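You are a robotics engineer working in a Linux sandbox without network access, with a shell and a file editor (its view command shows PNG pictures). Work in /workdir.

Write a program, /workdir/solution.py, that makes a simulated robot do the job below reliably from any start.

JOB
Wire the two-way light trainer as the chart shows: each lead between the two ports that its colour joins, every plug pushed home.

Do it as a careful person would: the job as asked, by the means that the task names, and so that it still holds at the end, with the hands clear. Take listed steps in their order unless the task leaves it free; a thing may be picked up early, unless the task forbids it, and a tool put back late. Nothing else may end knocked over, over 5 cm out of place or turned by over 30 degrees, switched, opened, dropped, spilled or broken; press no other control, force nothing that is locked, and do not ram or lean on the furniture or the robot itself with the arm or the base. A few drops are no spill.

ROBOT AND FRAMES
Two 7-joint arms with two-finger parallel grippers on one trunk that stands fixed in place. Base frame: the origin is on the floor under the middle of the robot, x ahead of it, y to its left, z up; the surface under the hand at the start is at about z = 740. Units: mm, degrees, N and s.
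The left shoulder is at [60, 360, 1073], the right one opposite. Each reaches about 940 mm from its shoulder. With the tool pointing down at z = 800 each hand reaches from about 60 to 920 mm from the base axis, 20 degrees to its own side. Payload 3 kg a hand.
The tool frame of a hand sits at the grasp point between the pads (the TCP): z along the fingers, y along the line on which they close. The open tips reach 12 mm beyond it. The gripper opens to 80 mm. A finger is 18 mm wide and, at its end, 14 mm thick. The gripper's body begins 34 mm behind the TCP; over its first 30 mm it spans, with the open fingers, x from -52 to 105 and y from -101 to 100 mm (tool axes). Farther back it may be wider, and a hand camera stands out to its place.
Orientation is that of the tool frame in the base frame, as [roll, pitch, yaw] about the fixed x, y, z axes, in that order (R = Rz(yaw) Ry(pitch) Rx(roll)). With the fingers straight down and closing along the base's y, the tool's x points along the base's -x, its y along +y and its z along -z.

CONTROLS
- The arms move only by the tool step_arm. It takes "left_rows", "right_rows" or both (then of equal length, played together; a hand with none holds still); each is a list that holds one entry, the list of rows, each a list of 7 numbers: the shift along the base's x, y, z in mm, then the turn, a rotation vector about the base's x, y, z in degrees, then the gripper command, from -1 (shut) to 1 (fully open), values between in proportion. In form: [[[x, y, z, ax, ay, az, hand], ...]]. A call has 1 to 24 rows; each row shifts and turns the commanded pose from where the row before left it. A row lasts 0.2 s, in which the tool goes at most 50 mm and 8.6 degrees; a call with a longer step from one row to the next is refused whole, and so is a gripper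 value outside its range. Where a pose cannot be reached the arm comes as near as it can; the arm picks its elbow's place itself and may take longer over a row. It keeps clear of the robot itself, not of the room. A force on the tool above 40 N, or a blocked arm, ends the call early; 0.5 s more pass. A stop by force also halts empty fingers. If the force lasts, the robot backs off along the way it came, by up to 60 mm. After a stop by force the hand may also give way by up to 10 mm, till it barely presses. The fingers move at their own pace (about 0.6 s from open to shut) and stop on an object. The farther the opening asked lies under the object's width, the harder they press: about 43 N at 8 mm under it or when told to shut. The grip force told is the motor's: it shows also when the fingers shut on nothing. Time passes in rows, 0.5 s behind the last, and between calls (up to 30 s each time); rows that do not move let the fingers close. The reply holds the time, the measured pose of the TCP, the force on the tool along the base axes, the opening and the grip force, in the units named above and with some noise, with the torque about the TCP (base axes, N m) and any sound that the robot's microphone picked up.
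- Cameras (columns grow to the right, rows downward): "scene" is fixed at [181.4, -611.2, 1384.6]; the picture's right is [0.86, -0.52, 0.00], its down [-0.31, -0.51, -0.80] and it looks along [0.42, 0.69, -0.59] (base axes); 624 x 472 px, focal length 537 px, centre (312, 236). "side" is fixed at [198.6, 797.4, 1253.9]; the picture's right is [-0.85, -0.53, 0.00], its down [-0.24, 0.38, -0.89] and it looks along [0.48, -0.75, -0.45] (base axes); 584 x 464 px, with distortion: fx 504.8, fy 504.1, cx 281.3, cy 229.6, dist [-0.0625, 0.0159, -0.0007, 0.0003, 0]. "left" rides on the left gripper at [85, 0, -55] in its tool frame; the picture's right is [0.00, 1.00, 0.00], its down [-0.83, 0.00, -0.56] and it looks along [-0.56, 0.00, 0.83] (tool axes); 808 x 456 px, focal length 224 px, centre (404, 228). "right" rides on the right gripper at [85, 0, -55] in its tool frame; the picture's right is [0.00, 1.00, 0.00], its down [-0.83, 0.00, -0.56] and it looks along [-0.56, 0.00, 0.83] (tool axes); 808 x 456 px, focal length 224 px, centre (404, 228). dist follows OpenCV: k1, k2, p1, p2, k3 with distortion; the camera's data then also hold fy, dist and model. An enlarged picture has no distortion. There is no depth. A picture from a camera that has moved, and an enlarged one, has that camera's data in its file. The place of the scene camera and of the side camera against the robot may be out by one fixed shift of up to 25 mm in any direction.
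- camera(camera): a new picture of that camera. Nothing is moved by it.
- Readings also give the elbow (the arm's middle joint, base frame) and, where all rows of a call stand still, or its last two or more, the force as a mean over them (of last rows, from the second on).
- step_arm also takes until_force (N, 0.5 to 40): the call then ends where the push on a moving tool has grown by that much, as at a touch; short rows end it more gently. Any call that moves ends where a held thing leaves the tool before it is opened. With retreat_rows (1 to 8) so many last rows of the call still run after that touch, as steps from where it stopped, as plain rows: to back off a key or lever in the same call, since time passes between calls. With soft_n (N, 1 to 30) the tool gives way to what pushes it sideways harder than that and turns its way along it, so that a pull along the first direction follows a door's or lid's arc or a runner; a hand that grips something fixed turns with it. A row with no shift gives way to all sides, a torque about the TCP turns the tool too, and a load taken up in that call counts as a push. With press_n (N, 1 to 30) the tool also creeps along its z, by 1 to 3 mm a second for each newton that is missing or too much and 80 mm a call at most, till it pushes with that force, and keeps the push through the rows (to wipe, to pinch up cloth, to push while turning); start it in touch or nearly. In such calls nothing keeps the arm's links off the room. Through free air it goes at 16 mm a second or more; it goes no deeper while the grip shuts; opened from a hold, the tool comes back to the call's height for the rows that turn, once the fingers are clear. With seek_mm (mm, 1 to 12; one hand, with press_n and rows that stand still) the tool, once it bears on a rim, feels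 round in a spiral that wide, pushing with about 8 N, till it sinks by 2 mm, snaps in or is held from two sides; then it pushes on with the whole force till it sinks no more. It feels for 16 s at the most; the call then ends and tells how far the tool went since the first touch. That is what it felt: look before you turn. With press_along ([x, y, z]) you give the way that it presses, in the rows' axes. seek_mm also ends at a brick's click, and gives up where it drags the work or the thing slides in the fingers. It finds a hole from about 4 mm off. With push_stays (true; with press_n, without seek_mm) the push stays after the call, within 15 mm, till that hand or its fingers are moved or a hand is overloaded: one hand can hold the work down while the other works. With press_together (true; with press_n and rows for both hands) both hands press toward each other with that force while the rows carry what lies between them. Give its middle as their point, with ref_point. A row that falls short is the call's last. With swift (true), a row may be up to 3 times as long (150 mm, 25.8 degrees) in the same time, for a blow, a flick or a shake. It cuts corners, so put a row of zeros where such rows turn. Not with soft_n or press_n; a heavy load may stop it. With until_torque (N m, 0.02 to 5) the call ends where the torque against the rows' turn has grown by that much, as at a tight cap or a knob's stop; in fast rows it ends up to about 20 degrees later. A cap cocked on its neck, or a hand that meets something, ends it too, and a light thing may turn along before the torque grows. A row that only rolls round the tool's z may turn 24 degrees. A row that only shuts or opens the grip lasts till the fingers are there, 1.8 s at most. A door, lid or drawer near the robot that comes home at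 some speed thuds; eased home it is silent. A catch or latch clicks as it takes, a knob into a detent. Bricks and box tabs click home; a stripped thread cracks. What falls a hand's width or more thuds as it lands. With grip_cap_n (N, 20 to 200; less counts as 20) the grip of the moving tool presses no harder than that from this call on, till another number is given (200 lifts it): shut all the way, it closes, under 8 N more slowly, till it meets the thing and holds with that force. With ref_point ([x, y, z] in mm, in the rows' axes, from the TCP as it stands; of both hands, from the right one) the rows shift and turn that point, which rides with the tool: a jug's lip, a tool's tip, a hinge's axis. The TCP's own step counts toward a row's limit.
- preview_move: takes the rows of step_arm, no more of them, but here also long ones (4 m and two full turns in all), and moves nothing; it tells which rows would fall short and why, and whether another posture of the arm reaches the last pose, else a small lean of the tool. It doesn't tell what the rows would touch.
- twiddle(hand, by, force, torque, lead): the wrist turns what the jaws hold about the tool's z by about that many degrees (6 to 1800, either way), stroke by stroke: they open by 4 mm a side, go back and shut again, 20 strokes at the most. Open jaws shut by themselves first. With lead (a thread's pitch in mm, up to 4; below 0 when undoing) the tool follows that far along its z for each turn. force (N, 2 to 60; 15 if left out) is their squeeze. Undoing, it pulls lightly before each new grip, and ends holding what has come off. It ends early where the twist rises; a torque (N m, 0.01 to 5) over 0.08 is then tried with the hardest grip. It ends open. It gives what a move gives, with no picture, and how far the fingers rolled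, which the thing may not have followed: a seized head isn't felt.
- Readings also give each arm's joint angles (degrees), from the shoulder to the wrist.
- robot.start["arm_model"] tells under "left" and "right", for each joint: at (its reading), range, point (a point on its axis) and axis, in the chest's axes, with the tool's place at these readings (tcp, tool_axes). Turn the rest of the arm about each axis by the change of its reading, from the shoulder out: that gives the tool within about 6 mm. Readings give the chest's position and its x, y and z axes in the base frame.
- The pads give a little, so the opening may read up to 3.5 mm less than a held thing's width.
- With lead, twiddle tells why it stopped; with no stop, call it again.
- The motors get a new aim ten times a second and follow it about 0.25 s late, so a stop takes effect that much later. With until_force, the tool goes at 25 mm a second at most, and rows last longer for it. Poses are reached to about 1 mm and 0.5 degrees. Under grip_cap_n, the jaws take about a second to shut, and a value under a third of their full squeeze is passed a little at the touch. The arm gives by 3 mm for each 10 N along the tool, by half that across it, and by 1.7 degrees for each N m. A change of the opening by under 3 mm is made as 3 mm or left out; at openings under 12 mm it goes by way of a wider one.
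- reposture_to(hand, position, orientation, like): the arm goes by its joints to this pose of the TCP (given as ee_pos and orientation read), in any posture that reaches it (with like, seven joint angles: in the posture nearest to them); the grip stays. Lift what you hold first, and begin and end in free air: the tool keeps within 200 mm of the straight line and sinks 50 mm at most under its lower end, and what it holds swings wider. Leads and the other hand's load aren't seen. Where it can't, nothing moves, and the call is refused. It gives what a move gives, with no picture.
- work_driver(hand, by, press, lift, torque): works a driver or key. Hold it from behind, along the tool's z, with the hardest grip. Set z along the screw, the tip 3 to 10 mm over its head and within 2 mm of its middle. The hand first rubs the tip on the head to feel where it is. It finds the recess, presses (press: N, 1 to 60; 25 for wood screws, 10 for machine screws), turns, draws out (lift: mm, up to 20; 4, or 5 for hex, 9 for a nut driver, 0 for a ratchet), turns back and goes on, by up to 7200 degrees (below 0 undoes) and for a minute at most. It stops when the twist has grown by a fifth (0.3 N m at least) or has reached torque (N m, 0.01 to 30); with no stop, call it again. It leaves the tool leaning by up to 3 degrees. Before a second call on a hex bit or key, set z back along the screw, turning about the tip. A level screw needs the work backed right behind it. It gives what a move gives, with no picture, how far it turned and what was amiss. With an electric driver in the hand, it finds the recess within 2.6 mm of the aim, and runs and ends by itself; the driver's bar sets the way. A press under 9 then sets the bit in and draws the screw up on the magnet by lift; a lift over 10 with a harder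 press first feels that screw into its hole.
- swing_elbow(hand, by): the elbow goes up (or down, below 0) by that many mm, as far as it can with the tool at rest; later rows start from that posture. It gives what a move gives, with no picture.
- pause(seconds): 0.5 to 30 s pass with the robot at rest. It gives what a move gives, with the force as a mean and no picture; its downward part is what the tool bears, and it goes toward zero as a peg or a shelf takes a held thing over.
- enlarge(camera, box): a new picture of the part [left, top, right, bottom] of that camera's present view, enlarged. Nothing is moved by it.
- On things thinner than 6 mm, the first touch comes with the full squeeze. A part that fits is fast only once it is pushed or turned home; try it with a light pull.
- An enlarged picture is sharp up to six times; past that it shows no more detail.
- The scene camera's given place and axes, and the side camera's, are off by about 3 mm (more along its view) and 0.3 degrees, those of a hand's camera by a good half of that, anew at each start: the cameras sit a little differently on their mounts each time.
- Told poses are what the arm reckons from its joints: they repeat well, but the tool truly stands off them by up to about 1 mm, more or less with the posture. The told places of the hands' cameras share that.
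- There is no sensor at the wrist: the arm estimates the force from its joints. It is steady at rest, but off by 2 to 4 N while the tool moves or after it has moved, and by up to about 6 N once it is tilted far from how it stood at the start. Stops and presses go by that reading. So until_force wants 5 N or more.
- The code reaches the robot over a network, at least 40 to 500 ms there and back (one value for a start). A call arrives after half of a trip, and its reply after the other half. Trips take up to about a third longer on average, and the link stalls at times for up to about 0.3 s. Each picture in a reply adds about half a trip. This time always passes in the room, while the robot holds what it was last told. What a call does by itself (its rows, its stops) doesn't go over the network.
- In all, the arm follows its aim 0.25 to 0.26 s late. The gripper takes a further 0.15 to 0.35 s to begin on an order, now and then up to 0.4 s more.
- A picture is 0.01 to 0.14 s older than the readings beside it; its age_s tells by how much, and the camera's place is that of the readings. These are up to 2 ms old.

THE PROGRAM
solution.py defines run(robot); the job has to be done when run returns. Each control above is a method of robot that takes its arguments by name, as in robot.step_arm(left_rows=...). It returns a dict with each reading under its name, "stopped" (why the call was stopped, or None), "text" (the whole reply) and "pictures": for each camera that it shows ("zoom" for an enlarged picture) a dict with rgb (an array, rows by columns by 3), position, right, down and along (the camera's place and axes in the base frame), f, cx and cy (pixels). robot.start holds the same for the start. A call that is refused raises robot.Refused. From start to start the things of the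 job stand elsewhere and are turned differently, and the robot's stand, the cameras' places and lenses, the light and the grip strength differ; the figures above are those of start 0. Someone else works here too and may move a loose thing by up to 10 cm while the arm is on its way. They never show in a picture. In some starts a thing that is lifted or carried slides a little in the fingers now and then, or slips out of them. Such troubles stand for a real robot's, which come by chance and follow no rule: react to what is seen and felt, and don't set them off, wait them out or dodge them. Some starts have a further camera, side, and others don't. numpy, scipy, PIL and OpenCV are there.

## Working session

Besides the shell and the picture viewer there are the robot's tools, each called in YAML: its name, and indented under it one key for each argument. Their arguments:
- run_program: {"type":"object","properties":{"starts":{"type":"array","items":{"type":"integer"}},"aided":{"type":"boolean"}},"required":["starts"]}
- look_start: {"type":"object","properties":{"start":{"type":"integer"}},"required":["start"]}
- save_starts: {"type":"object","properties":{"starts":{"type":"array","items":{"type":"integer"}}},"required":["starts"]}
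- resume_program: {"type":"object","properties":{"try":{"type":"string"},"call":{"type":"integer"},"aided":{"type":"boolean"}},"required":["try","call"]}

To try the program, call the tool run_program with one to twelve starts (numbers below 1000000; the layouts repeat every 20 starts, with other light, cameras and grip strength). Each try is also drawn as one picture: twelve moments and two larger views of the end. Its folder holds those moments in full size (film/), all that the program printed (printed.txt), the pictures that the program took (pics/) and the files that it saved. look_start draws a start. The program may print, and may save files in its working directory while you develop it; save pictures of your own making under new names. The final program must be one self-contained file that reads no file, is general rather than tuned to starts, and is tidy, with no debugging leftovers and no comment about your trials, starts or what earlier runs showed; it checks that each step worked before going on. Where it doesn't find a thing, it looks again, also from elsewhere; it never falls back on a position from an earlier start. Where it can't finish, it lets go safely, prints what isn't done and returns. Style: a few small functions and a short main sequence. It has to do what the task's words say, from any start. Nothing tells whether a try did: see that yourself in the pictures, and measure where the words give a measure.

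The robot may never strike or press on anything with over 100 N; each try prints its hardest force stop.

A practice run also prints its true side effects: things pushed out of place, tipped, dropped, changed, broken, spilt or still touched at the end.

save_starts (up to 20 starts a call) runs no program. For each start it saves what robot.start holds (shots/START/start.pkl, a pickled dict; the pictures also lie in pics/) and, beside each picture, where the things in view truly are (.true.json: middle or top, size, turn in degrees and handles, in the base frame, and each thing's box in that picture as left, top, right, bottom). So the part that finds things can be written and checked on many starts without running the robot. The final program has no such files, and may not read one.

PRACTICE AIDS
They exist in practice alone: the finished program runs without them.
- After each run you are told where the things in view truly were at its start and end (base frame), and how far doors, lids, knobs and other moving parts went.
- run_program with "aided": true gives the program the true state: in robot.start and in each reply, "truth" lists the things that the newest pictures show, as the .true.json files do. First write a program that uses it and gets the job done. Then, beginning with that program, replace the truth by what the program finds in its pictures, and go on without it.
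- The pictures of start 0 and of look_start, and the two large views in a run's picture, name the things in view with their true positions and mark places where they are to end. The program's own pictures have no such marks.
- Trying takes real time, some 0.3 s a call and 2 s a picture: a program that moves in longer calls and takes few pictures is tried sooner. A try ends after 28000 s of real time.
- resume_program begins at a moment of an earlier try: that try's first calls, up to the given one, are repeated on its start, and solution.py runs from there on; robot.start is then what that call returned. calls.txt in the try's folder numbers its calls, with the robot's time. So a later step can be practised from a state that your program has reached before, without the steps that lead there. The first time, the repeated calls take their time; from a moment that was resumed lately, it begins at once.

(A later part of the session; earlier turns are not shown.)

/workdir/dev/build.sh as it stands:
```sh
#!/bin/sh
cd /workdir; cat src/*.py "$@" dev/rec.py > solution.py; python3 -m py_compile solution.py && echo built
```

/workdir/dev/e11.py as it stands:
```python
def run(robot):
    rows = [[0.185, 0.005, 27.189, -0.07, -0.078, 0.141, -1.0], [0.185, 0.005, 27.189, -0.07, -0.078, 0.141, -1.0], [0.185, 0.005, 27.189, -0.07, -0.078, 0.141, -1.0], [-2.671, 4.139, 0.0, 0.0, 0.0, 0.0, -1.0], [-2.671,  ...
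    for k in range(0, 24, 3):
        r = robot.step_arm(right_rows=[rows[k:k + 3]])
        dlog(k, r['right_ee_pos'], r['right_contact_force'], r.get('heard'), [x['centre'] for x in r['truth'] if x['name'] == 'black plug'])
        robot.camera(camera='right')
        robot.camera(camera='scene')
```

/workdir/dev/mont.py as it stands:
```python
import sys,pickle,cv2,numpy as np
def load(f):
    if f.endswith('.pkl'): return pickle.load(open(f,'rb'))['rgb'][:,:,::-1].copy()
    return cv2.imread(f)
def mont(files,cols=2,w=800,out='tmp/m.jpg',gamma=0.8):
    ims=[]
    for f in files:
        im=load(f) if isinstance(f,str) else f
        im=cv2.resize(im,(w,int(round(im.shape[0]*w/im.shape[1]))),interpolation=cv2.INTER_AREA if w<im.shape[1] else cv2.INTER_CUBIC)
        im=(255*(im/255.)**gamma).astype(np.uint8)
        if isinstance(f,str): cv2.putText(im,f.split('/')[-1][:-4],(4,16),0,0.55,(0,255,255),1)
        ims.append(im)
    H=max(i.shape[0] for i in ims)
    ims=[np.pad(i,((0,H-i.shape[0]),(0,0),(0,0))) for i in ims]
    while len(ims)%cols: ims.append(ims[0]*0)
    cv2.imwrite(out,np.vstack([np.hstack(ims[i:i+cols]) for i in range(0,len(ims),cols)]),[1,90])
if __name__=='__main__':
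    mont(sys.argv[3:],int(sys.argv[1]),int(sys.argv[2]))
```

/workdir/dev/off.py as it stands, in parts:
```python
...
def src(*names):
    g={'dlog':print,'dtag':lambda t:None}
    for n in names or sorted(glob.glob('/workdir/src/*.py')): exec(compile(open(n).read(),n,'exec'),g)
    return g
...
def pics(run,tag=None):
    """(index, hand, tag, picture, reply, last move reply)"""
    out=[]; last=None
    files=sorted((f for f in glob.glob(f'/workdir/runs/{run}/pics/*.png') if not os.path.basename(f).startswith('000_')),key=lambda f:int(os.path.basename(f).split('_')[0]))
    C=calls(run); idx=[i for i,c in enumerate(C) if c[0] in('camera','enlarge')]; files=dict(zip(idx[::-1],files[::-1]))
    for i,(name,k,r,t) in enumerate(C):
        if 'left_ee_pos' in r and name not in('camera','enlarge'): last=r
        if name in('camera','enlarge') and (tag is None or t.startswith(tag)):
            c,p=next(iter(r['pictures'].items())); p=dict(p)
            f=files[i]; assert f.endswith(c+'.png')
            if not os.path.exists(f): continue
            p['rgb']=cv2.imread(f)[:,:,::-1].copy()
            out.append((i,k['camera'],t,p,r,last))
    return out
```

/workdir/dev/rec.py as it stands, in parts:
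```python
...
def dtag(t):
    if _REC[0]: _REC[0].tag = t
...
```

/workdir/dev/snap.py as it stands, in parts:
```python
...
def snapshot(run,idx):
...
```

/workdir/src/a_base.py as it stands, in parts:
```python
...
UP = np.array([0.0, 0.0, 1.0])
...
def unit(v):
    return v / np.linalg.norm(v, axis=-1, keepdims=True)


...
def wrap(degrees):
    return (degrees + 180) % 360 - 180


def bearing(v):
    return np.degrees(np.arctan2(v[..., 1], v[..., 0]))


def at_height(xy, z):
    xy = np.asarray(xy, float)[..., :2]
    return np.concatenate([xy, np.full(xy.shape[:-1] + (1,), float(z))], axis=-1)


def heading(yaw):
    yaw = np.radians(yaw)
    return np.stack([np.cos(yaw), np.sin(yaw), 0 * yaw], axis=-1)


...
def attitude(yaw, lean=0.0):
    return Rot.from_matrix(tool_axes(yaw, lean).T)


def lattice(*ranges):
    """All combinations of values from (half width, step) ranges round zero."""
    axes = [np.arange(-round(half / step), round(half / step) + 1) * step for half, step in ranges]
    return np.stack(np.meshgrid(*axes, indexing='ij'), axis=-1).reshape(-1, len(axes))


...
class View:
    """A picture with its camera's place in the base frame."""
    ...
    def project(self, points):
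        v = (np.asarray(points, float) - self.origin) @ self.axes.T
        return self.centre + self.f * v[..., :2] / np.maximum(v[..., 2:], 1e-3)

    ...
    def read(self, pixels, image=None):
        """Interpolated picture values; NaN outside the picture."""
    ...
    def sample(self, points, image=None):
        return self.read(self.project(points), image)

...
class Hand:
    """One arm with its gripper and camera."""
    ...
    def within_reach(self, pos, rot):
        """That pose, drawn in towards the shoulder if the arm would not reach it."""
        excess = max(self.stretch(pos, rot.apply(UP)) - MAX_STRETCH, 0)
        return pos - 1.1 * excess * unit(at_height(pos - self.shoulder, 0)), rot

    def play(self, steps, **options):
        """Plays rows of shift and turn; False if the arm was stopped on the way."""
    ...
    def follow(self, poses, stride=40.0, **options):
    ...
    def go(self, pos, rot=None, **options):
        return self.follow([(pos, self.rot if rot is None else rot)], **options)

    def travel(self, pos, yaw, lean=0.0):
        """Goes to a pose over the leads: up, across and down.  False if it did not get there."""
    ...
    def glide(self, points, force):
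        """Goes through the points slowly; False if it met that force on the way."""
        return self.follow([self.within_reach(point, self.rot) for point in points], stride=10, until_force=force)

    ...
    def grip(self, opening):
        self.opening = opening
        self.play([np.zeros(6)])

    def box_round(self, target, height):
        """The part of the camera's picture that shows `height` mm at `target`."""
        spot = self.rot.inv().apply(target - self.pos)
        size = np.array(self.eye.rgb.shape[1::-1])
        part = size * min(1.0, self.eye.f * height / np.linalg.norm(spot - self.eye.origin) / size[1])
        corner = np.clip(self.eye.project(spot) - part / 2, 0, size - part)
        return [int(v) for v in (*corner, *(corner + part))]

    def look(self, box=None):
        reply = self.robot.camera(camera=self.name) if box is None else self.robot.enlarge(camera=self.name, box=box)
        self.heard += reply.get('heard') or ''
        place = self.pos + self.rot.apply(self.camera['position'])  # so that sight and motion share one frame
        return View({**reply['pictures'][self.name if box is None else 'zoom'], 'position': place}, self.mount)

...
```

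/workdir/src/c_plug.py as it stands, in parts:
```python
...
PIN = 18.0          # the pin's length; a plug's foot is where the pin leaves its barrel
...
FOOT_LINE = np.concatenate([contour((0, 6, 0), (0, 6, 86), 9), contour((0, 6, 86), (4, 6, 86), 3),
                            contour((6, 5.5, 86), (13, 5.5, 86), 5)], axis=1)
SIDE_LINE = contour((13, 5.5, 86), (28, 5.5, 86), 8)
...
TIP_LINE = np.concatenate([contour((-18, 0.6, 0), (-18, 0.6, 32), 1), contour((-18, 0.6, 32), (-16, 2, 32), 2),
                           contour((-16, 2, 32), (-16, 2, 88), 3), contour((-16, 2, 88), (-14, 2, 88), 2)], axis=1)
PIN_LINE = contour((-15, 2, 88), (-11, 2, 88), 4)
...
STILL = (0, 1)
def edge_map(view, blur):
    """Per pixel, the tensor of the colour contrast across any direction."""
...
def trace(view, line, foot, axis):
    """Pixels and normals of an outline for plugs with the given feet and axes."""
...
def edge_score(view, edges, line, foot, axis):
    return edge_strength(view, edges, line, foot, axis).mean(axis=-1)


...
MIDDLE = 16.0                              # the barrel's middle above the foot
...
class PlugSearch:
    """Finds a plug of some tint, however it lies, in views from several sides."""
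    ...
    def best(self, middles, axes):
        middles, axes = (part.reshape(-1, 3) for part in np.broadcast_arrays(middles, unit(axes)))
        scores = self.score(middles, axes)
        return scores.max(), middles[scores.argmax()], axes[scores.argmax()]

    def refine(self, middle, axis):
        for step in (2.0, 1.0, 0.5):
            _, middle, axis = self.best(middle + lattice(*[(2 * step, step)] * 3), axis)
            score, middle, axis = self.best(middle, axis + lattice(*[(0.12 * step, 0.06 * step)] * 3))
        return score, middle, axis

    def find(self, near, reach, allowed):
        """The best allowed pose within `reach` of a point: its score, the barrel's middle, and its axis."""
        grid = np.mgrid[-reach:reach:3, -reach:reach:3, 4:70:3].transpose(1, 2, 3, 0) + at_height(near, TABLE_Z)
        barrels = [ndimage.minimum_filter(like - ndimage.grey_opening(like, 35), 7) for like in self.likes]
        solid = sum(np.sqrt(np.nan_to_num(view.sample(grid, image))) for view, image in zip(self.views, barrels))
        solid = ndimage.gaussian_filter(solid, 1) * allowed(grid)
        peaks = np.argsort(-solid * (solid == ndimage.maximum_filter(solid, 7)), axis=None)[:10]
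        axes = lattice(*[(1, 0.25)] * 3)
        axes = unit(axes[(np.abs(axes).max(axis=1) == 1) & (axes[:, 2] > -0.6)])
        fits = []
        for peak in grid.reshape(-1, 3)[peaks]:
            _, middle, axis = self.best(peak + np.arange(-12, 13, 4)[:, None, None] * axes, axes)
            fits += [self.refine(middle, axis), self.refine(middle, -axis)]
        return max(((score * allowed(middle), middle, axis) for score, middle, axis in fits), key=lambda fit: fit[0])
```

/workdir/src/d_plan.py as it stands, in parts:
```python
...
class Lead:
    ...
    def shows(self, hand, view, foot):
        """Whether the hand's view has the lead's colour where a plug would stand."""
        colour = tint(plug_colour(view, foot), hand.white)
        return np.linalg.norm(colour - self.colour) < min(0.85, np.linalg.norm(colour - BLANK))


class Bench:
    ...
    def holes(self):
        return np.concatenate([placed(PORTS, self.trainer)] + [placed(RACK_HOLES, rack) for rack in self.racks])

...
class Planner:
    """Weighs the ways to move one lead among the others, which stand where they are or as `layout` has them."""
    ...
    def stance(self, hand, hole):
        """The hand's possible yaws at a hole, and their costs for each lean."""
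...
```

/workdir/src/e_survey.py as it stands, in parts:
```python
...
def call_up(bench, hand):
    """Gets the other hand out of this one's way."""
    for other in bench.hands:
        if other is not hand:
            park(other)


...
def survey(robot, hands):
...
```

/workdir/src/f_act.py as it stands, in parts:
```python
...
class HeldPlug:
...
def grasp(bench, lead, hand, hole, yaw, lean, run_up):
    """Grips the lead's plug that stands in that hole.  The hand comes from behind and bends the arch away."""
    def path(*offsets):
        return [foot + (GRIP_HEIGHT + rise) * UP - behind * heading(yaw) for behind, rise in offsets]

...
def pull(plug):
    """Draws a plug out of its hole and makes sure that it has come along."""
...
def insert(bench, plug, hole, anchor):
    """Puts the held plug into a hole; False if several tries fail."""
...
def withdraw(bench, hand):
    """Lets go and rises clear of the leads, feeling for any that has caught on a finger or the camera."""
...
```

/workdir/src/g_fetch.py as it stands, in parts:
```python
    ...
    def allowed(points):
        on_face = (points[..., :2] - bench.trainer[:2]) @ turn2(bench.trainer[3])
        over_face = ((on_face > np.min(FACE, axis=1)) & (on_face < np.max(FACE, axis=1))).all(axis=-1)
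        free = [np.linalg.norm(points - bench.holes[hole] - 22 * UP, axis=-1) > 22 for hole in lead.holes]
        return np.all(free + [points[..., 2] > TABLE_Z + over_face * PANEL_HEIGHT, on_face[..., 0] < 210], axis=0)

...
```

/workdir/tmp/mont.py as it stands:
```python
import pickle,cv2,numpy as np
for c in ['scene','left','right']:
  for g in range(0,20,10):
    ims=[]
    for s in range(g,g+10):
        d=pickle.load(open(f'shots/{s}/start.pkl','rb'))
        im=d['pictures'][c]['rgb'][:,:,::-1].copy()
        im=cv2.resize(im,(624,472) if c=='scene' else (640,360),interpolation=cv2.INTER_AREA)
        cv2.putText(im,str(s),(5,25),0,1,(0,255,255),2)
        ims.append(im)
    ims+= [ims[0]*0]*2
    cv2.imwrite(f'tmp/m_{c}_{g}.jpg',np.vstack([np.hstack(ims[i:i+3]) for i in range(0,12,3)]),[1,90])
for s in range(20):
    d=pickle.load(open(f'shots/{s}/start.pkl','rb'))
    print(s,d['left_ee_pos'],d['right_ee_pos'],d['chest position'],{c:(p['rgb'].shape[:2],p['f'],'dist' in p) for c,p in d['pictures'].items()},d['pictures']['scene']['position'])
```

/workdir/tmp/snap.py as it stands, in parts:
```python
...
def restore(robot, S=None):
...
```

resume_program:
  try: "030_start0"
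  call: 66
  aided: true

```text
start 0: the program ran to its end; ended at 209 s after 36 calls; force stops 0; side effects: blue lead a is still touched; picture: runs/031_start0/film.png
truly, at the start (base frame, mm): red lead middle [524.0, 354.0, 850.0]; red plug middle [524.0, 419.0, 773.0], turned -90.0 degrees; red plug middle [524.0, 289.0, 773.0], turned -90.0 degrees; green lead middle [609.0, 354.0, 850.0]; green plug middle [609.0, 419.0, 773.0], turned -90.0 degrees; green plug middle [609.0, 289.0, 773.0], turned -90.0 degrees; black lead middle [694.0, 354.0, 850.0]; black plug middle [694.0, 419.0, 773.0], turned -90.0 degrees; black plug middle [694.0, 289.0, 773.0], turned -90.0 degrees; brown lead middle [779.0, 354.0, 850.0]; brown plug middle [779.0, 419.0, 773.0], turned -90.0 degrees; brown plug middle [779.0, 289.0, 773.0], turned -90.0 degrees; blue lead middle [524.0, -246.0, 850.0]; blue plug middle [524.0, -181.0, 773.0], turned -90.0 degrees; blue plug middle [524.0, -311.0, 773.0], turned -90.0 degrees; orange lead middle [609.0, -246.0, 850.0]
truly, at the end (base frame, mm): red lead middle [524.0, 354.0, 850.0]; red plug middle [524.0, 419.0, 773.0], turned -90.0 degrees; red plug middle [524.0, 289.0, 773.0], turned -90.0 degrees; green lead middle [609.0, 354.0, 850.0]; green plug middle [609.0, 419.0, 773.0], turned -90.0 degrees; green plug middle [609.0, 289.0, 773.0], turned -90.0 degrees; black lead middle [694.0, 354.0, 850.0]; black plug middle [694.0, 419.0, 773.0], turned -90.0 degrees; black plug middle [694.0, 289.0, 773.0], turned -90.0 degrees; brown lead middle [779.0, 354.0, 850.0]; brown plug middle [779.0, 419.0, 773.0], turned -90.0 degrees; brown plug middle [779.0, 289.0, 773.0], turned -90.0 degrees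; blue lead middle [536.0, -301.0, 960.0]; blue plug middle [505.0, -288.0, 1000.0], turned -80.0 degrees; blue plug middle [525.0, -312.0, 825.0], turned 4.0 degrees; orange lead middle [590.0, -228.0, 838.0]
wait None [ 525. -260. 1090.] [([547.0, -279.0, 894.0], -1.0, 26, [865.0, 923.0])]
wait None [ 525. -260. 1090.] [([544.0, -288.0, 894.0], -3.0, 26, [865.0, 923.0])]
wait None [ 525. -260. 1090.] [([544.0, -289.0, 895.0], -3.0, 26, [866.0, 923.0])]
wait None [ 525. -260. 1090.] [([544.0, -289.0, 895.0], -3.0, 26, [866.0, 923.0])]
wait None [ 525. -260. 1090.] [([544.0, -289.0, 895.0], -3.0, 26, [866.0, 923.0])]
wait None [ 525. -260. 1090.] [([544.0, -289.0, 895.0], -3.0, 26, [866.0, 923.0])]
x None [ 525. -260. 1090.] [([544.0, -289.0, 895.0], -3.0, 26, [866.0, 923.0])]
wait None [ 505. -283. 1017.] [([530.0, -307.0, 821.0], -2.0, 25, [792.0, 850.0])]
wait None [ 505. -283. 1018.] [([526.0, -312.0, 822.0], -3.0, 26, [793.0, 851.0])]
wait None [ 505. -283. 1018.] [([525.0, -312.0, 822.0], -4.0, 26, [793.0, 851.0])]
wait None [ 505. -283. 1018.] [([525.0, -312.0, 822.0], -4.0, 26, [793.0, 851.0])]
20 None [ 505. -282. 1018.] [([524.0, -313.0, 817.0], -9.0, 26, [788.0, 846.0])]
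-15 None [ 505. -282. 1017.] [([525.0, -312.0, 825.0], 4.0, 27, [796.0, 854.0])]
```

```bash
cd /workdir && ls runs/031_start0/pics | tail -8; python3 - <<'E'
import sys,glob,cv2; sys.path.insert(0,'/workdir/dev')
from mont import mont
f=sorted(glob.glob('/workdir/runs/031_start0/pics/*.png'))
z=[x for x in f if 'zoom' in x]; r=[x for x in f if 'right' in x]
mont([cv2.imread(x) for x in [r[-3]]+z+[sorted(glob.glob('/workdir/runs/031_start0/film/*'))[-1]]],3,620,out='/workdir/tmp/a.jpg',gamma=.7)
E
```

```text
118_zoom.json
118_zoom.png
122_right.json
122_right.png
123_zoom.json
123_zoom.png
124_zoom.json
124_zoom.png
```

View /workdir/tmp/a.jpg

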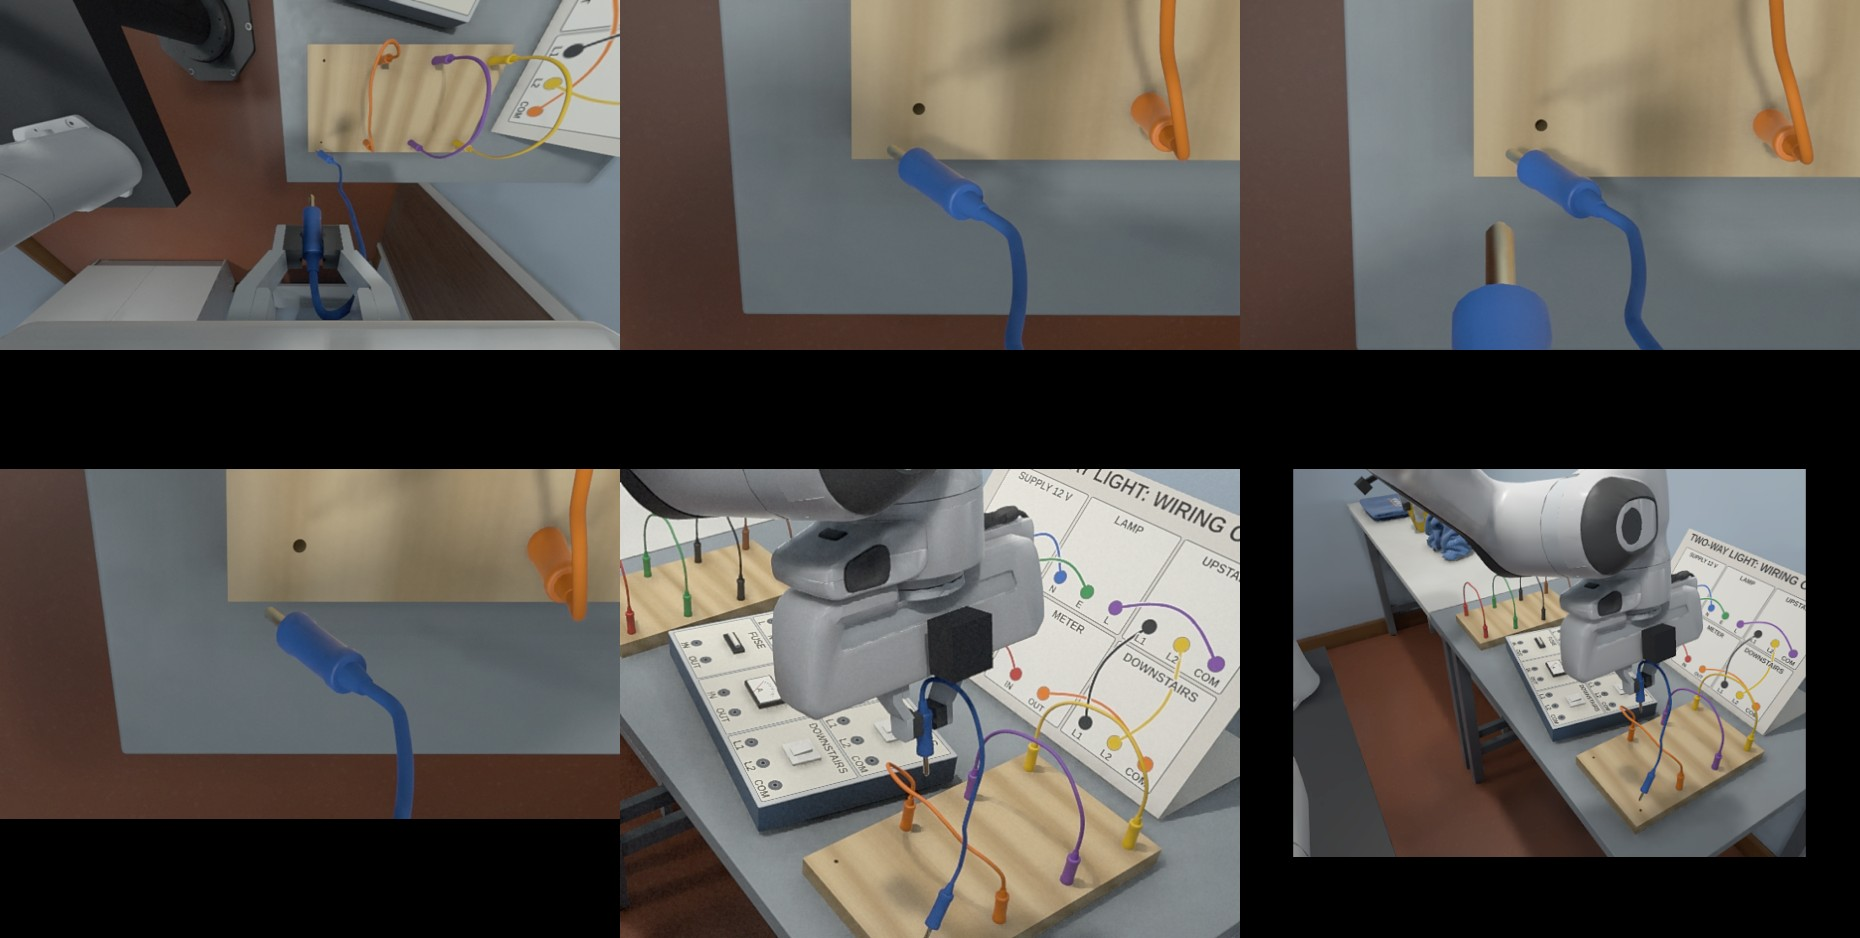

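```bash
cd /workdir && cat > dev/e16.py <<'E'

def run(robot):
    bench = restore(robot); hand = bench.hands[1]; lead = bench.leads[4]
    hole = np.array([524., -311, 762])
    def state(tag):
        r = robot.camera(camera='right')
        t = [t for t in r['truth'] if t['name'] == 'blue plug' and np.linalg.norm(t['centre'] - hand.pos) > 40][0]
        axis = np.cos(np.radians(t['tilt'])) * UP + np.sin(np.radians(t['tilt'])) * heading(t['yaw'])
        tip = np.array(t['centre']) - 29 * axis
        if tag: print(tag, (tip - hole).round(), t['yaw'], t['tilt'], end=' | ')
        return tip, axis
    def slow(shift, stride=3):
        hand.go(hand.pos + shift, stride=stride); hand.play([np.zeros(6)] * 5)
    dtag('t')
    hand.travel(np.array([505, -283, 1030.]), -90, 4)
    for off, plan in (((0, 0), ((0, -6), (0, -10), (-10, -5), (-10, -5), (-15, -5), (-15, -5))), ((1.5, 0), ((0, -6), (-20, -4), (-20, -4), (-20, -4), (0, -10))),
                      ((-1.5, 0), ((0, -6), (-20, -8), (-20, -8), (-20, -4))), ((0, 1.5), ((0, -6), (-20, -8), (-20, -8), (-20, -4)))):
        hand.play([np.zeros(6)] * 15)
        for _ in range(2):
            tip, axis = state('')
            slow(hole + [*off, 3] - tip); hand.play([np.zeros(6)] * 8)
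        tip, axis = state('\nstart')
        home = hand.pos
        for side, down in plan:
            slow(side * unit(at_height(axis, 0)) + down * UP); state('%d,%d' % (side, down))
        slow(at_height(hand.pos, home[2] + 25) - hand.pos); slow(home + 15 * UP - hand.pos)
E
dev/build.sh tmp/snap.py dev/e16.py
```

```text
built
```

resume_program:
  try: "030_start0"
  call: 66
  aided: true

```text
start 0: the program ran to its end; ended at 357 s after 117 calls; force stops 0; side effects: blue lead a is still touched; picture: runs/032_start0/film.png
truly, at the start (base frame, mm): red lead middle [524.0, 354.0, 850.0]; red plug middle [524.0, 419.0, 773.0], turned -90.0 degrees; red plug middle [524.0, 289.0, 773.0], turned -90.0 degrees; green lead middle [609.0, 354.0, 850.0]; green plug middle [609.0, 419.0, 773.0], turned -90.0 degrees; green plug middle [609.0, 289.0, 773.0], turned -90.0 degrees; black lead middle [694.0, 354.0, 850.0]; black plug middle [694.0, 419.0, 773.0], turned -90.0 degrees; black plug middle [694.0, 289.0, 773.0], turned -90.0 degrees; brown lead middle [779.0, 354.0, 850.0]; brown plug middle [779.0, 419.0, 773.0], turned -90.0 degrees; brown plug middle [779.0, 289.0, 773.0], turned -90.0 degrees; blue lead middle [524.0, -246.0, 850.0]; blue plug middle [524.0, -181.0, 773.0], turned -90.0 degrees; blue plug middle [524.0, -311.0, 773.0], turned -90.0 degrees; orange lead middle [609.0, -246.0, 850.0]
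truly, at the end (base frame, mm): red lead middle [524.0, 354.0, 850.0]; red plug middle [524.0, 419.0, 773.0], turned -90.0 degrees; red plug middle [524.0, 289.0, 773.0], turned -90.0 degrees; green lead middle [609.0, 354.0, 850.0]; green plug middle [609.0, 419.0, 773.0], turned -90.0 degrees; green plug middle [609.0, 289.0, 773.0], turned -90.0 degrees; black lead middle [694.0, 354.0, 850.0]; black plug middle [694.0, 419.0, 773.0], turned -90.0 degrees; black plug middle [694.0, 289.0, 773.0], turned -90.0 degrees; brown lead middle [779.0, 354.0, 850.0]; brown plug middle [779.0, 419.0, 773.0], turned -90.0 degrees; brown plug middle [779.0, 289.0, 773.0], turned -90.0 degrees; blue lead middle [551.0, -304.0, 941.0]; blue plug middle [523.0, -279.0, 983.0], turned -80.0 degrees; blue plug middle [538.0, -310.0, 806.0], turned -5.0 degrees; orange lead middle [590.0, -228.0, 838.0]

start [-4. -2.  5.] -4.0 27 | 0,-6 [-4. -2.  5.] -4.0 27 | 0,-10 [-8. -0.  1.] -9.0 40 | -10,-5 [-8. -0.  1.] -9.0 40 | -10,-5 [-8. -0.  1.] -9.0 40 | -15,-5 [-9. -2.  0.] -6.0 42 | -15,-5 [-10.  -2.   1.] -6.0 40 | 
start [ 2. -0.  3.] -4.0 27 | 0,-6 [ 2. -0.  3.] -4.0 27 | -20,-4 [-1.  1. -3.] -5.0 26 | -20,-4 [-1.  1. -4.] -5.0 23 | -20,-4 [-0.  1. -5.] -4.0 17 | 0,-10 [-1.  1. -4.] -3.0 20 | 
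start [ 1. -0.  3.] -4.0 27 | 0,-6 [ 1. -0.  3.] -4.0 27 | -20,-8 [-1.  1. -3.] -8.0 27 | -20,-8 [-1.  1. -3.] -8.0 27 | -20,-4 [-1.  0. -4.] -6.0 22 | 
start [1. 1. 3.] -5.0 27 | 0,-6 [1. 1. 3.] -5.0 27 | -20,-8 [-1.  2. -2.] -8.0 29 | -20,-8 [-1.  2. -2.] -8.0 29 | -20,-4 [-1.  1. -3.] -6.0 24 |
```

```bash
cd /workdir && cat src/b_find.py | sed -n 1,184p
```

```text
# ---------------------------------------------------------------- the trainer

def find_discs(view, low, high, z):
    """Middles of the dark discs of a port's size on the level z."""
    grey = view.from_above(low, high, z).mean(axis=2)
    seen = ndimage.minimum_filter(np.isfinite(grey), 23)
    grey = np.nan_to_num(grey)
    radius = np.hypot(*np.mgrid[-12:13, -12:13])
    mask = ((radius > 3.5) & (radius < 11.5)).astype(np.float32)
    pattern = np.clip((radius - PORT_RADIUS) / 2, -0.5, 0.5)
    pattern = ((pattern - np.average(pattern, weights=mask)) * mask).astype(np.float32)
    mean = cv2.filter2D(grey, -1, mask / mask.sum())
    spread = np.maximum(cv2.filter2D(grey ** 2, -1, mask / mask.sum()) - mean ** 2, 0)
    spread += 4 + (0.05 * mean) ** 2
    score = seen * cv2.filter2D(grey, -1, pattern) / np.sqrt(spread * mask.sum() * (pattern ** 2).sum())
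    return np.argwhere((score == ndimage.maximum_filter(score, 11)) & (score > 0.6)) + np.asarray(low)


def match_ports(spots, scales=(0.97, 1.03), max_turn=1.0, slack=4.0):
    """The best fit of the port pattern to the spots: score, middle, and scale and turn as one number."""
    model, found = PORTS @ [1, 1j], spots @ [1, 1j]
    a, b = np.nonzero(np.triu(np.abs(model[:, None] - model) > 100))
    i, j = np.nonzero(~np.eye(len(found), dtype=bool))
    ratio = (found[j] - found[i])[:, None] / (model[b] - model[a])
    pair, ports = np.nonzero((np.abs(ratio) > scales[0]) & (np.abs(ratio) < scales[1])
                             & (np.abs(np.angle(ratio)) < max_turn))
    if not len(pair):
        return 0, None, None
    ratio = ratio[pair, ports]
    middle = found[i[pair]] - ratio * model[a[ports]]
    laid = middle[:, None] + ratio[:, None] * model
    miss = cKDTree(spots).query(np.stack([laid.real, laid.imag], axis=-1))[0] / np.abs(ratio)[:, None]
    score = (1 - np.minimum(miss / slack, 1) ** 2).sum(axis=1)
    best = score.argmax()
    return score[best], middle[best], ratio[best]


def measure_port(view, place, least=22):
    """The pixel of the middle of the port within 3 mm of `place`; None unless `least` of 36 points of its rim show."""
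    angles = np.linspace(0, 2 * np.pi, 36, endpoint=False)
    spokes = np.c_[np.cos(angles), np.sin(angles), 0 * angles]
    radii = np.arange(3.5, 11.6, 0.2)
    place = np.array(place, float)
    for _ in range(2):
        grey = view.sample(place + spokes[:, None] * radii[:, None]).mean(axis=2)
        rise = ndimage.gaussian_filter1d(np.log(np.nan_to_num(grey, nan=0) + 10), 2, axis=1, order=1)
        peak = rise[:, 1:-1].argmax(axis=1) + 1
        before, top, after = (rise[np.arange(len(peak)), peak + k] for k in (-1, 0, 1))
        edge = radii[peak] + 0.1 * np.clip((before - after) / (before - 2 * top + after - 1e-9), -1, 1)
        clear = (top > 0.025) & np.isfinite(grey).all(axis=1)
        if clear.sum() < 20:
            return None
        fit = least_squares(lambda q: (spokes[:, :2] @ q[:2] + q[2] - edge)[clear], [0, 0, PORT_RADIUS],
                            loss='cauchy', f_scale=0.2)
        place[:2] += fit.x[:2]
    if (np.abs(fit.fun) < 0.35).sum() < least or abs(fit.x[2] - PORT_RADIUS) > 0.6:
        return None
    return view.project(place)


def sight_ports(view, pose):
    """Which ports the view shows, and at which pixels."""
    pixels = {i: measure_port(view, place) for i, place in enumerate(placed(PORTS, pose))}
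    seen = [i for i, pixel in pixels.items() if pixel is not None]
    return seen, np.array([pixels[i] for i in seen]).reshape(-1, 2)


def search_trainer(view, z):
    """The trainer's rough pose, from anywhere in the view; None if it is not there."""
    low, high = view.origin[:2] - 450, view.origin[:2] + 450
    score, middle, ratio = match_ports(find_discs(view, low, high, z))
    return np.array([middle.real, middle.imag, z, np.angle(ratio)]) if score > 7.5 else None


def calibrate(sightings, pose):
    """One camera's mounting error and the trainer's pose, from views taken from several sides."""
    def misses(q):
        out = [q[:3] / 6, q[3:6] / 0.6, [(q[8] - pose[2]) / 15]]
        for view, seen, pixels in sightings:
            places = placed(PORTS, q[6:])[seen]
            out.append((View(view.picture, q[:6], False).on_level(pixels, q[8]) - places)[:, :2].ravel())
        return np.concatenate(out)

    fit = least_squares(misses, np.r_[np.zeros(6), pose], loss='soft_l1')
    return fit.x[:6], fit.x[6:], np.std(fit.fun[7:])


def face_print(view, pose, margin=0):
    """The lines and letters on the trainer's face as a map in its frame, if it stood at that pose."""
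    grid = np.mgrid[[slice(low - margin, high + margin + 1) for low, high in FACE]].transpose(1, 2, 0)
    grey = np.log(view.sample(placed(grid, pose)).mean(axis=2) + 15)
    return np.clip(np.nan_to_num(cv2.GaussianBlur(grey, (0, 0), 2.5) - cv2.GaussianBlur(grey, (0, 0), 0.8)), -0.1, 0.1)


def follow_trainer(view, face, pose, reach):
    """The trainer's likeliest pose within `reach` mm of that one, by the print on its face: score, pose."""
    def match(turn, margin):
        turned = pose + [0, 0, 0, turn]
        scores = cv2.matchTemplate(face_print(view, turned, margin), face, cv2.TM_CCORR_NORMED)
        scores = cv2.resize(scores, None, fx=5, fy=5, interpolation=cv2.INTER_CUBIC) if margin < 5 else scores
        spot = (np.array(np.unravel_index(scores.argmax(), scores.shape)) + 0.5) / len(scores) - 0.5
        return scores.max(), np.r_[placed(spot * (2 * margin + 1), turned), turned[3]]

    for margin, turns in ((reach, lattice((reach / 250, 0.015))), (4, lattice((0.012, 0.002)))):
        score, pose = max((match(turn, margin) for turn in turns[:, 0]), key=lambda found: found[0])
    dlog('follow', pose, score)
    return score, pose


def panel_white(view, pose):
    """The colour that the trainer's face has in this camera."""
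    return np.nanmedian(view.sample(placed(lattice((90, 6), (150, 6)), pose)), axis=0)


# ---------------------------------------------------------------- the racks and the chart

def find_rack(view, near):
    """The pose of the wooden rack that lies near that point; None if there is none."""
    warmth = np.log(cv2.GaussianBlur(view.rgb, (0, 0), 1) + 8) @ np.float32([1, 0, -1])
    along = np.linspace(-0.9, 0.9, 10)
    rim = np.array([p for end in (-1, 1) for t in along for p in ((t, end), (end, t))])
    outward = np.trunc(rim)
    best = np.array([near[0], near[1], 0.0])
    for gap, ranges in ((7, ((130, 6), (100, 6), (0.4, 0.04))), (3, ((6, 1), (6, 1), (0.04, 0.008))),
                        (1.5, ((1.5, 0.25), (1.5, 0.25), (0.008, 0.002)))):
        trials = best + lattice(*ranges)
        steps = 0
        for side in (-1, 1):
            points = (rim * RACK_SIZE / 2 + side * gap * outward) @ [1, 1j]
            points = (trials[:, :2] @ [1, 1j])[:, None] + np.exp(1j * trials[:, 2:]) * points
            steps = steps - side * view.sample(at_height(np.dstack([points.real, points.imag]), near[2]), warmth)
        score = np.clip(np.nan_to_num(steps), -0.2, 0.6).mean(axis=1)
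        best = trials[score.argmax()]
    dlog('rack', best, score.max())
    return np.array([best[0], best[1], near[2], best[2]]) if score.max() > 0.17 else None


def plug_colour(view, foot):
    """The colour of the plug that stands with its foot there."""
    points = foot + lattice((2, 2), (2, 2), (10, 2)) + 18 * UP
    return np.median(view.sample(points), axis=0)


def chart_dots(pose):
    """The chart's dots in the base frame, for the place of their middle and the sheet's three angles."""
    flat = CHART_SCALE * np.c_[0 * PORTS[:, 0], PORTS[:, 1], PORTS[:, 0]]
    return pose[:3] + Rot.from_euler('ZYX', pose[3:], degrees=True).apply(flat)


def find_chart(view, guess):
    """The chart's pose and the tints of its dots.  The tints are None unless every dot is seen."""
    pitch = view.f / np.linalg.norm(guess - view.origin) * CHART_SCALE  # pixels for a mm of the trainer
    radius = 6.5 * pitch
    ink = cv2.GaussianBlur(np.log(view.rgb.min(axis=2) + 10), (0, 0), 1)
    ink = cv2.morphologyEx(ink, cv2.MORPH_CLOSE,
                           cv2.getStructuringElement(cv2.MORPH_ELLIPSE, (2 * int(0.6 * radius) + 1,) * 2))
    blob = cv2.GaussianBlur(ink, (0, 0), 1.2 * radius) - cv2.GaussianBlur(ink, (0, 0), 0.6 * radius)
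    spots = np.argwhere((blob == ndimage.maximum_filter(blob, int(2 * radius))) & (blob > 0.1)) + 0.5
    score, middle, ratio = match_ports(spots, (0.7 * pitch, 1.4 * pitch), max_turn=0.3, slack=14)
    if score < 11:
        return None, None
    laid, spots = middle + ratio * (PORTS @ [1, 1j]), spots[:, ::-1]
    pixels, pose = np.c_[laid.imag, laid.real], np.r_[guess, 0, 30, 0]
    for _ in range(2):
        found = spots[cKDTree(spots).query(pixels)[1]]
        pose = least_squares(lambda q: (view.project(chart_dots(q)) - found).ravel(), pose, loss='soft_l1').x
        pixels = view.project(chart_dots(pose))
    dlog('chart', score, pose, np.abs(pixels - found).max())
    if np.abs(pixels - found).max() > 0.4 * radius:
        return pose, None
    colours = np.median(view.read(pixels[:, None] + lattice((0.4, 0.2), (0.4, 0.2)) * radius), axis=1)
    paper = np.percentile(view.read(pixels[:, None] + lattice((3, 0.5), (3, 0.5)) * radius), 75, axis=1)
    return pose, tint(colours, paper)


def pair_up(tints):
    """Pairs the chart's dots by colour; None if that is in doubt."""
    apart = np.linalg.norm(tints[:, None] - tints, axis=-1) + 99 * np.eye(len(tints))
    mate = apart.argmin(axis=1)
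    if (mate[mate] != np.arange(len(mate))).any():
        return None
    return [(dot, int(other)) for dot, other in enumerate(mate) if dot < other]
```

```bash
cd /workdir && python3 - <<'E'
p='src/c_plug.py'; s=open(p).read()
a=s.index("    def find(self, near, reach, allowed):")
s=s[:a]+'''    def find(self, grid, allowed, least_rise):
        """The best allowed pose on a grid of places: its score, the barrel's middle, and its axis."""
        solid = 0
        for view, like in zip(self.views, self.likes):
            scale = view.f / np.linalg.norm(grid.mean(axis=(0, 1, 2)) - view.origin)
            barrels = ndimage.minimum_filter(like - ndimage.grey_opening(like, int(22 * scale)), int(5 * scale))
            solid = solid + np.sqrt(np.nan_to_num(view.sample(grid, barrels)))
        solid = ndimage.gaussian_filter(solid, 1) * allowed(grid)
        peaks = np.argsort(-solid * (solid == ndimage.maximum_filter(solid, 7)), axis=None)[:10]
        axes = lattice(*[(1, 0.25)] * 3)
        axes = axes[np.abs(axes).max(axis=1) == 1]
        axes = unit(axes)[unit(axes)[:, 2] > least_rise]
        fits = []
        for peak in grid.reshape(-1, 3)[peaks]:
            _, middle, axis = self.best(peak + np.arange(-12, 13, 4)[:, None, None] * axes, axes)
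            fits += [self.refine(middle, way) for way in (axis, -axis) if way[2] > least_rise]
        return max(((score * allowed(middle), middle, axis) for score, middle, axis in fits), key=lambda fit: fit[0])


def fit_hanging(view, foot, axis):
    """Fits the outline of a plug that is about there; gives its tip, its axis and how clearly it shows."""
    sight = unit(foot - view.origin)
    across = unit(np.cross(sight, axis))
    shifts = np.array([across, np.cross(across, sight), sight])
    for blur, size in ((2.5, 1), (1.8, 0.5), (1.2, 0.25), (1.2, 0.12)):
        edges = edge_map(view, blur)
        for ranges in (((3, 0.5), (3, 0.5), (16, 4), STILL, STILL), (STILL, (1, 0.5), STILL, (0.16, 0.02), (0.2, 0.02))):
            trials = size * lattice(*ranges)
            feet, axes = foot + trials[:, :3] @ shifts, unit(axis + trials[:, 3:] @ [across, np.cross(across, axis)])
            score = sum(part * edge_score(view, edges, line, feet, axes)
                        for part, line in ((0.3, FOOT_LINE), (0.25, SIDE_LINE), (0.25, TIP_LINE), (0.2, PIN_LINE)))
            foot, axis = feet[score.argmax()], axes[score.argmax()]
    return foot - PIN * axis, axis, score.max()
'''
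open(p,'w').write(s)
E
cat > tmp/t.py <<'E'
import sys; sys.path.insert(0,'/workdir/dev')
from off import *; from mont import mont
import snap, time
g=src(); globals().update({k:v for k,v in g.items() if k not in('calls','src')})
S=snap.snapshot('030_start0',66)
ims=[]
for p in pics('031_start0','z'):
    if p[1]!='right' or 'zoom' not in p[4]['pictures']: continue
    pos=np.array(p[5]['right_ee_pos']); v=View(p[3],S['mount']['right']); t0=time.time()
    grid=np.mgrid[-90:90:2,-90:90:2,0:1].transpose(1,2,3,0)+pos-195*UP
    sc,mid,ax=PlugSearch([v],S['white']['right'],S['cols'][4]).find(grid,lambda q:np.ones(q.shape[:-1]),0.7)
    tip,ax2,q=fit_hanging(v,mid-MIDDLE*ax,ax)
    T=[t for t in p[4]['truth'] if t['name']=='blue plug' and np.linalg.norm(t['centre']-pos)>40][0]
    print(sc,mid,ax,'|',tip+29*ax2,bearing(ax2),np.degrees(np.arccos(ax2[2])),q,'|',T['centre'],T['yaw'],T['tilt'],time.time()-t0)
    im=cv2.resize(p[3]['rgb'][:,:,::-1],None,fx=2,fy=2)
    for L in (FOOT_LINE,SIDE_LINE,TIP_LINE,PIN_LINE):
        for x in trace(v,L,tip+18*ax2,ax2)[0]: cv2.circle(im,tuple((2*x).astype(int)),1,(0,0,255),-1)
    c=(2*v.project(tip+29*ax2)).astype(int); ims.append(im[max(c[1]-200,0):c[1]+200,c[0]-250:c[0]+250])
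mont(ims,3,500,out='/workdir/tmp/a.jpg',gamma=.7)
E
python3 tmp/t.py; sed -n 1,30p dev/off.py | grep -n "files" 
```

```text
0.48974003471881444 [ 526.75 -311.54  827.61] [-0.42  0.58  0.7 ] | [ 529.33 -311.71  833.02] 136.00623622639878 65.23608892934595 0.5787022707651399 | [525.0, -312.0, 822.0] -4.0 26 0.7215549945831299
0.4790910134402273 [ 528.23 -312.27  831.41] [-0.01  0.28  0.96] | [ 529.26 -317.25  817.38] 96.24102103891545 16.01423056021446 0.3753119922580108 | [524.0, -313.0, 817.0] -9.0 26 0.7295770645141602
0.5011118457570262 [ 560.01 -357.11  826.14] [-0.17  0.59  0.79] | [ 559.55 -349.32  836.85] 108.79884948002552 39.43528814636363 0.6025182222523998 | [525.0, -312.0, 825.0] 4.0 27 0.8169593811035156
11:    files=sorted((f for f in glob.glob(f'/workdir/runs/{run}/pics/*.png') if not os.path.basename(f).startswith('000_')),key=lambda f:int(os.path.basename(f).split('_')[0]))
12:    C=calls(run); idx=[i for i,c in enumerate(C) if c[0] in('camera','enlarge')]; files=dict(zip(idx[::-1],files[::-1]))
17:            f=files[i]; assert f.endswith(c+'.png')
```

View /workdir/tmp/a.jpg

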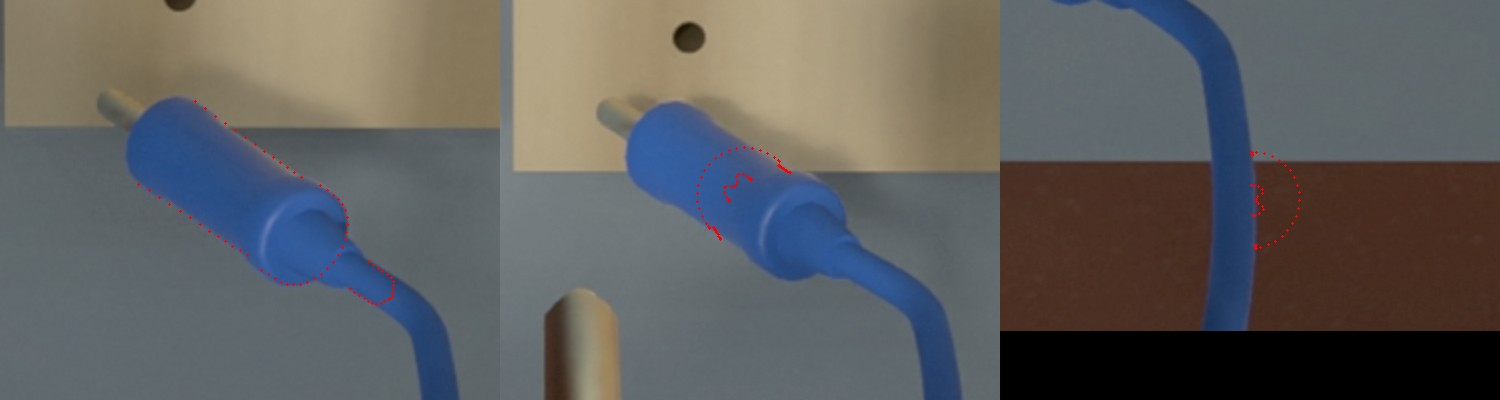

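```bash
cd /workdir && cat > dev/e16.py <<'E'

def run(robot):
    bench = restore(robot); hand = bench.hands[1]; lead = bench.leads[4]
    hole = np.array([524., -311, 762])
    def state(tag):
        r = robot.camera(camera='right')
        t = [t for t in r['truth'] if t['name'] == 'blue plug' and np.linalg.norm(t['centre'] - hand.pos) > 40][0]
        axis = np.cos(np.radians(t['tilt'])) * UP + np.sin(np.radians(t['tilt'])) * heading(t['yaw'])
        tip = np.array(t['centre']) - 29 * axis
        if tag: print(tag, (tip - hole).round(), t['yaw'], t['tilt'], end=' | ')
        return tip, axis
    def slow(shift, stride=3):
        hand.go(hand.pos + shift, stride=stride); hand.play([np.zeros(6)] * 5)
    dtag('t')
    hand.travel(np.array([505, -283, 1040.]), -90, 4)
    for plan in (((0, 8), (40, 12), (80, 28), (110, 50), (130, 80), (140, 120), (130, 160)),
                 ((0, 8), (40, 10), (80, 20), (110, 34), (140, 55), (160, 80), (170, 120), (130, 160)),
                 ((0, 8), (40, 20), (70, 45), (95, 80), (115, 120), (130, 160))):
        hand.play([np.zeros(6)] * 15)
        tip, axis = state('')
        slow(hole + [0.7, 0, 3] - tip); hand.play([np.zeros(6)] * 8)
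        tip, axis = state('\nstart')
        home = hand.pos
        for side, down in plan:
            slow(home - side * unit(at_height(axis, 0)) - down * UP - hand.pos, 5); state('%d,%d' % (side, down))
        hand.follow([(home - side * unit(at_height(axis, 0)) - down * UP, hand.rot) for side, down in plan[::-1]] + [(home + 30 * UP, hand.rot)], stride=10)
E
dev/build.sh tmp/snap.py dev/e16.py
```

```text
built
```

resume_program:
  try: "030_start0"
  call: 66
  aided: true

```text
start 0: the program ran to its end; ended at 322 s after 91 calls; force stops 0; side effects: blue lead a is still touched; picture: runs/033_start0/film.png
truly, at the start (base frame, mm): red lead middle [524.0, 354.0, 850.0]; red plug middle [524.0, 419.0, 773.0], turned -90.0 degrees; red plug middle [524.0, 289.0, 773.0], turned -90.0 degrees; green lead middle [609.0, 354.0, 850.0]; green plug middle [609.0, 419.0, 773.0], turned -90.0 degrees; green plug middle [609.0, 289.0, 773.0], turned -90.0 degrees; black lead middle [694.0, 354.0, 850.0]; black plug middle [694.0, 419.0, 773.0], turned -90.0 degrees; black plug middle [694.0, 289.0, 773.0], turned -90.0 degrees; brown lead middle [779.0, 354.0, 850.0]; brown plug middle [779.0, 419.0, 773.0], turned -90.0 degrees; brown plug middle [779.0, 289.0, 773.0], turned -90.0 degrees; blue lead middle [524.0, -246.0, 850.0]; blue plug middle [524.0, -181.0, 773.0], turned -90.0 degrees; blue plug middle [524.0, -311.0, 773.0], turned -90.0 degrees; orange lead middle [609.0, -246.0, 850.0]
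truly, at the end (base frame, mm): red lead middle [524.0, 354.0, 850.0]; red plug middle [524.0, 419.0, 773.0], turned -90.0 degrees; red plug middle [524.0, 289.0, 773.0], turned -90.0 degrees; green lead middle [609.0, 354.0, 850.0]; green plug middle [609.0, 419.0, 773.0], turned -90.0 degrees; green plug middle [609.0, 289.0, 773.0], turned -90.0 degrees; black lead middle [694.0, 354.0, 850.0]; black plug middle [694.0, 419.0, 773.0], turned -90.0 degrees; black plug middle [694.0, 289.0, 773.0], turned -90.0 degrees; brown lead middle [779.0, 354.0, 850.0]; brown plug middle [779.0, 419.0, 773.0], turned -90.0 degrees; brown plug middle [779.0, 289.0, 773.0], turned -90.0 degrees; blue lead middle [552.0, -307.0, 957.0]; blue plug middle [524.0, -283.0, 1001.0], turned -80.0 degrees; blue plug middle [540.0, -310.0, 821.0], turned -6.0 degrees; orange lead middle [590.0, -228.0, 838.0]

start [-2. -1.  3.] -5.0 27 | 0,8 [-2. -1.  3.] -5.0 27 | 40,12 [-10.  -1.  -0.] -3.0 26 | 80,28 [-11.  -2.   0.] -3.0 22 | 110,50 [-11.  -6.  -0.] 0.0 19 | 130,80 [-156.   32.  -74.] -3.0 34 | 140,120 [-138.   13. -117.] -3.0 26 | 130,160 [-132.   11. -158.] -4.0 27 | 
start [ 2. -1.  3.] -3.0 27 | 0,8 [ 2. -1.  3.] -3.0 27 | 40,10 [-1.  1. -3.] -3.0 20 | 80,20 [ -1.   2. -15.] 4.0 4 | 110,34 [ -3.   1. -17.] 2.0 4 | 140,55 [ -4.   1. -17.] 2.0 5 | 160,80 [ -3.   1. -18.] 1.0 4 | 170,120 [  0.   1. -18.] 1.0 0 | 130,160 [ -1.  -1. -18.] 4.0 4 | 
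start [2. 0. 2.] -6.0 26 | 0,8 [-1.  1. -2.] -8.0 29 | 40,20 [-1.  1. -3.] -7.0 27 | 70,45 [-1.  1. -3.] -7.0 31 | 95,80 [-1.  1. -2.] -7.0 36 | 115,120 [-2.  1. -2.] -7.0 41 | 130,160 [-1.  1. -2.] -7.0 42 |
```

```bash
cd /workdir && cat > dev/e17.py <<'E'

def run(robot):
    import pickle
    hands = [Hand(robot, 'left'), Hand(robot, 'right')]
    bench = survey(robot, hands)
    rng = np.random.default_rng(int(abs(bench.trainer[0]) * 1000 + bench.hands[0].white[0] * 100))
    data = []
    for side, hand in enumerate(hands):
        call_up(bench, hand)
        for row in rng.permutation(4)[:3]:
            first = 16 + 8 * side + 2 * row
            lead, = [l for l in bench.leads if first in l.holes]
            hole, other = (first, first + 1)[::rng.choice([1, -1])]
            planner = Planner(bench, lead)
            yaws, cost = planner.stance(hand, hole)
            askew = np.abs(wrap(bearing(bench.holes[other] - bench.holes[hole]) - yaws))
            k = (cost[0] + 0.1 * np.abs(askew - rng.choice([0, 0, 45, 90, 130]))).argmin()
            try:
                plug = grasp(bench, lead, hand, hole, yaws[k], 4, 60); pull(plug)
            except Trouble as t:
                print(t); hand.grip(30); withdraw(bench, hand); continue
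            lead.holes = frozenset()
            hand.glide([at_height(hand.pos, 1160)], 12)
            mid = bench.holes[[first, first + 1]].mean(axis=0); n = len(robot.calls)
            dtag('hang')
            for shift in ((0, 0, 1160), (-40, 40, 1160), (0, -20, 1035), (0, 20, 1020)):
                hand.go(*hand.within_reach(at_height(mid, 0) + shift, hand.rot), stride=15); hand.play([np.zeros(6)] * 14)
                hand.look(hand.box_round(hand.pos - 195 * UP + 25 * heading(hand.yaw), 180))
            data.append(dict(calls=(n, len(robot.calls)), hand=hand.name, colour=lead.colour, name=lead.name, mount=hand.mount, white=hand.white, camera=hand.camera, askew=askew[k], rack=bench.racks[side]))
            pickle.dump(data, open('hang.pkl', 'wb'))
            dtag('away')
            hand.go(at_height(hand.pos, 1160)); hand.travel(np.array([330, hand.side * 650, 1160.]), 0); hand.grip(70); hand.go(hand.pos, attitude(0, -40)); hand.go(hand.pos, attitude(0, 0))
    print(len(data))
E
dev/build.sh dev/e17.py; python3 dev/fake.py
```

```text
built
undefined set()
attrs {'fun'}
unused {'fit_hanging'}
```

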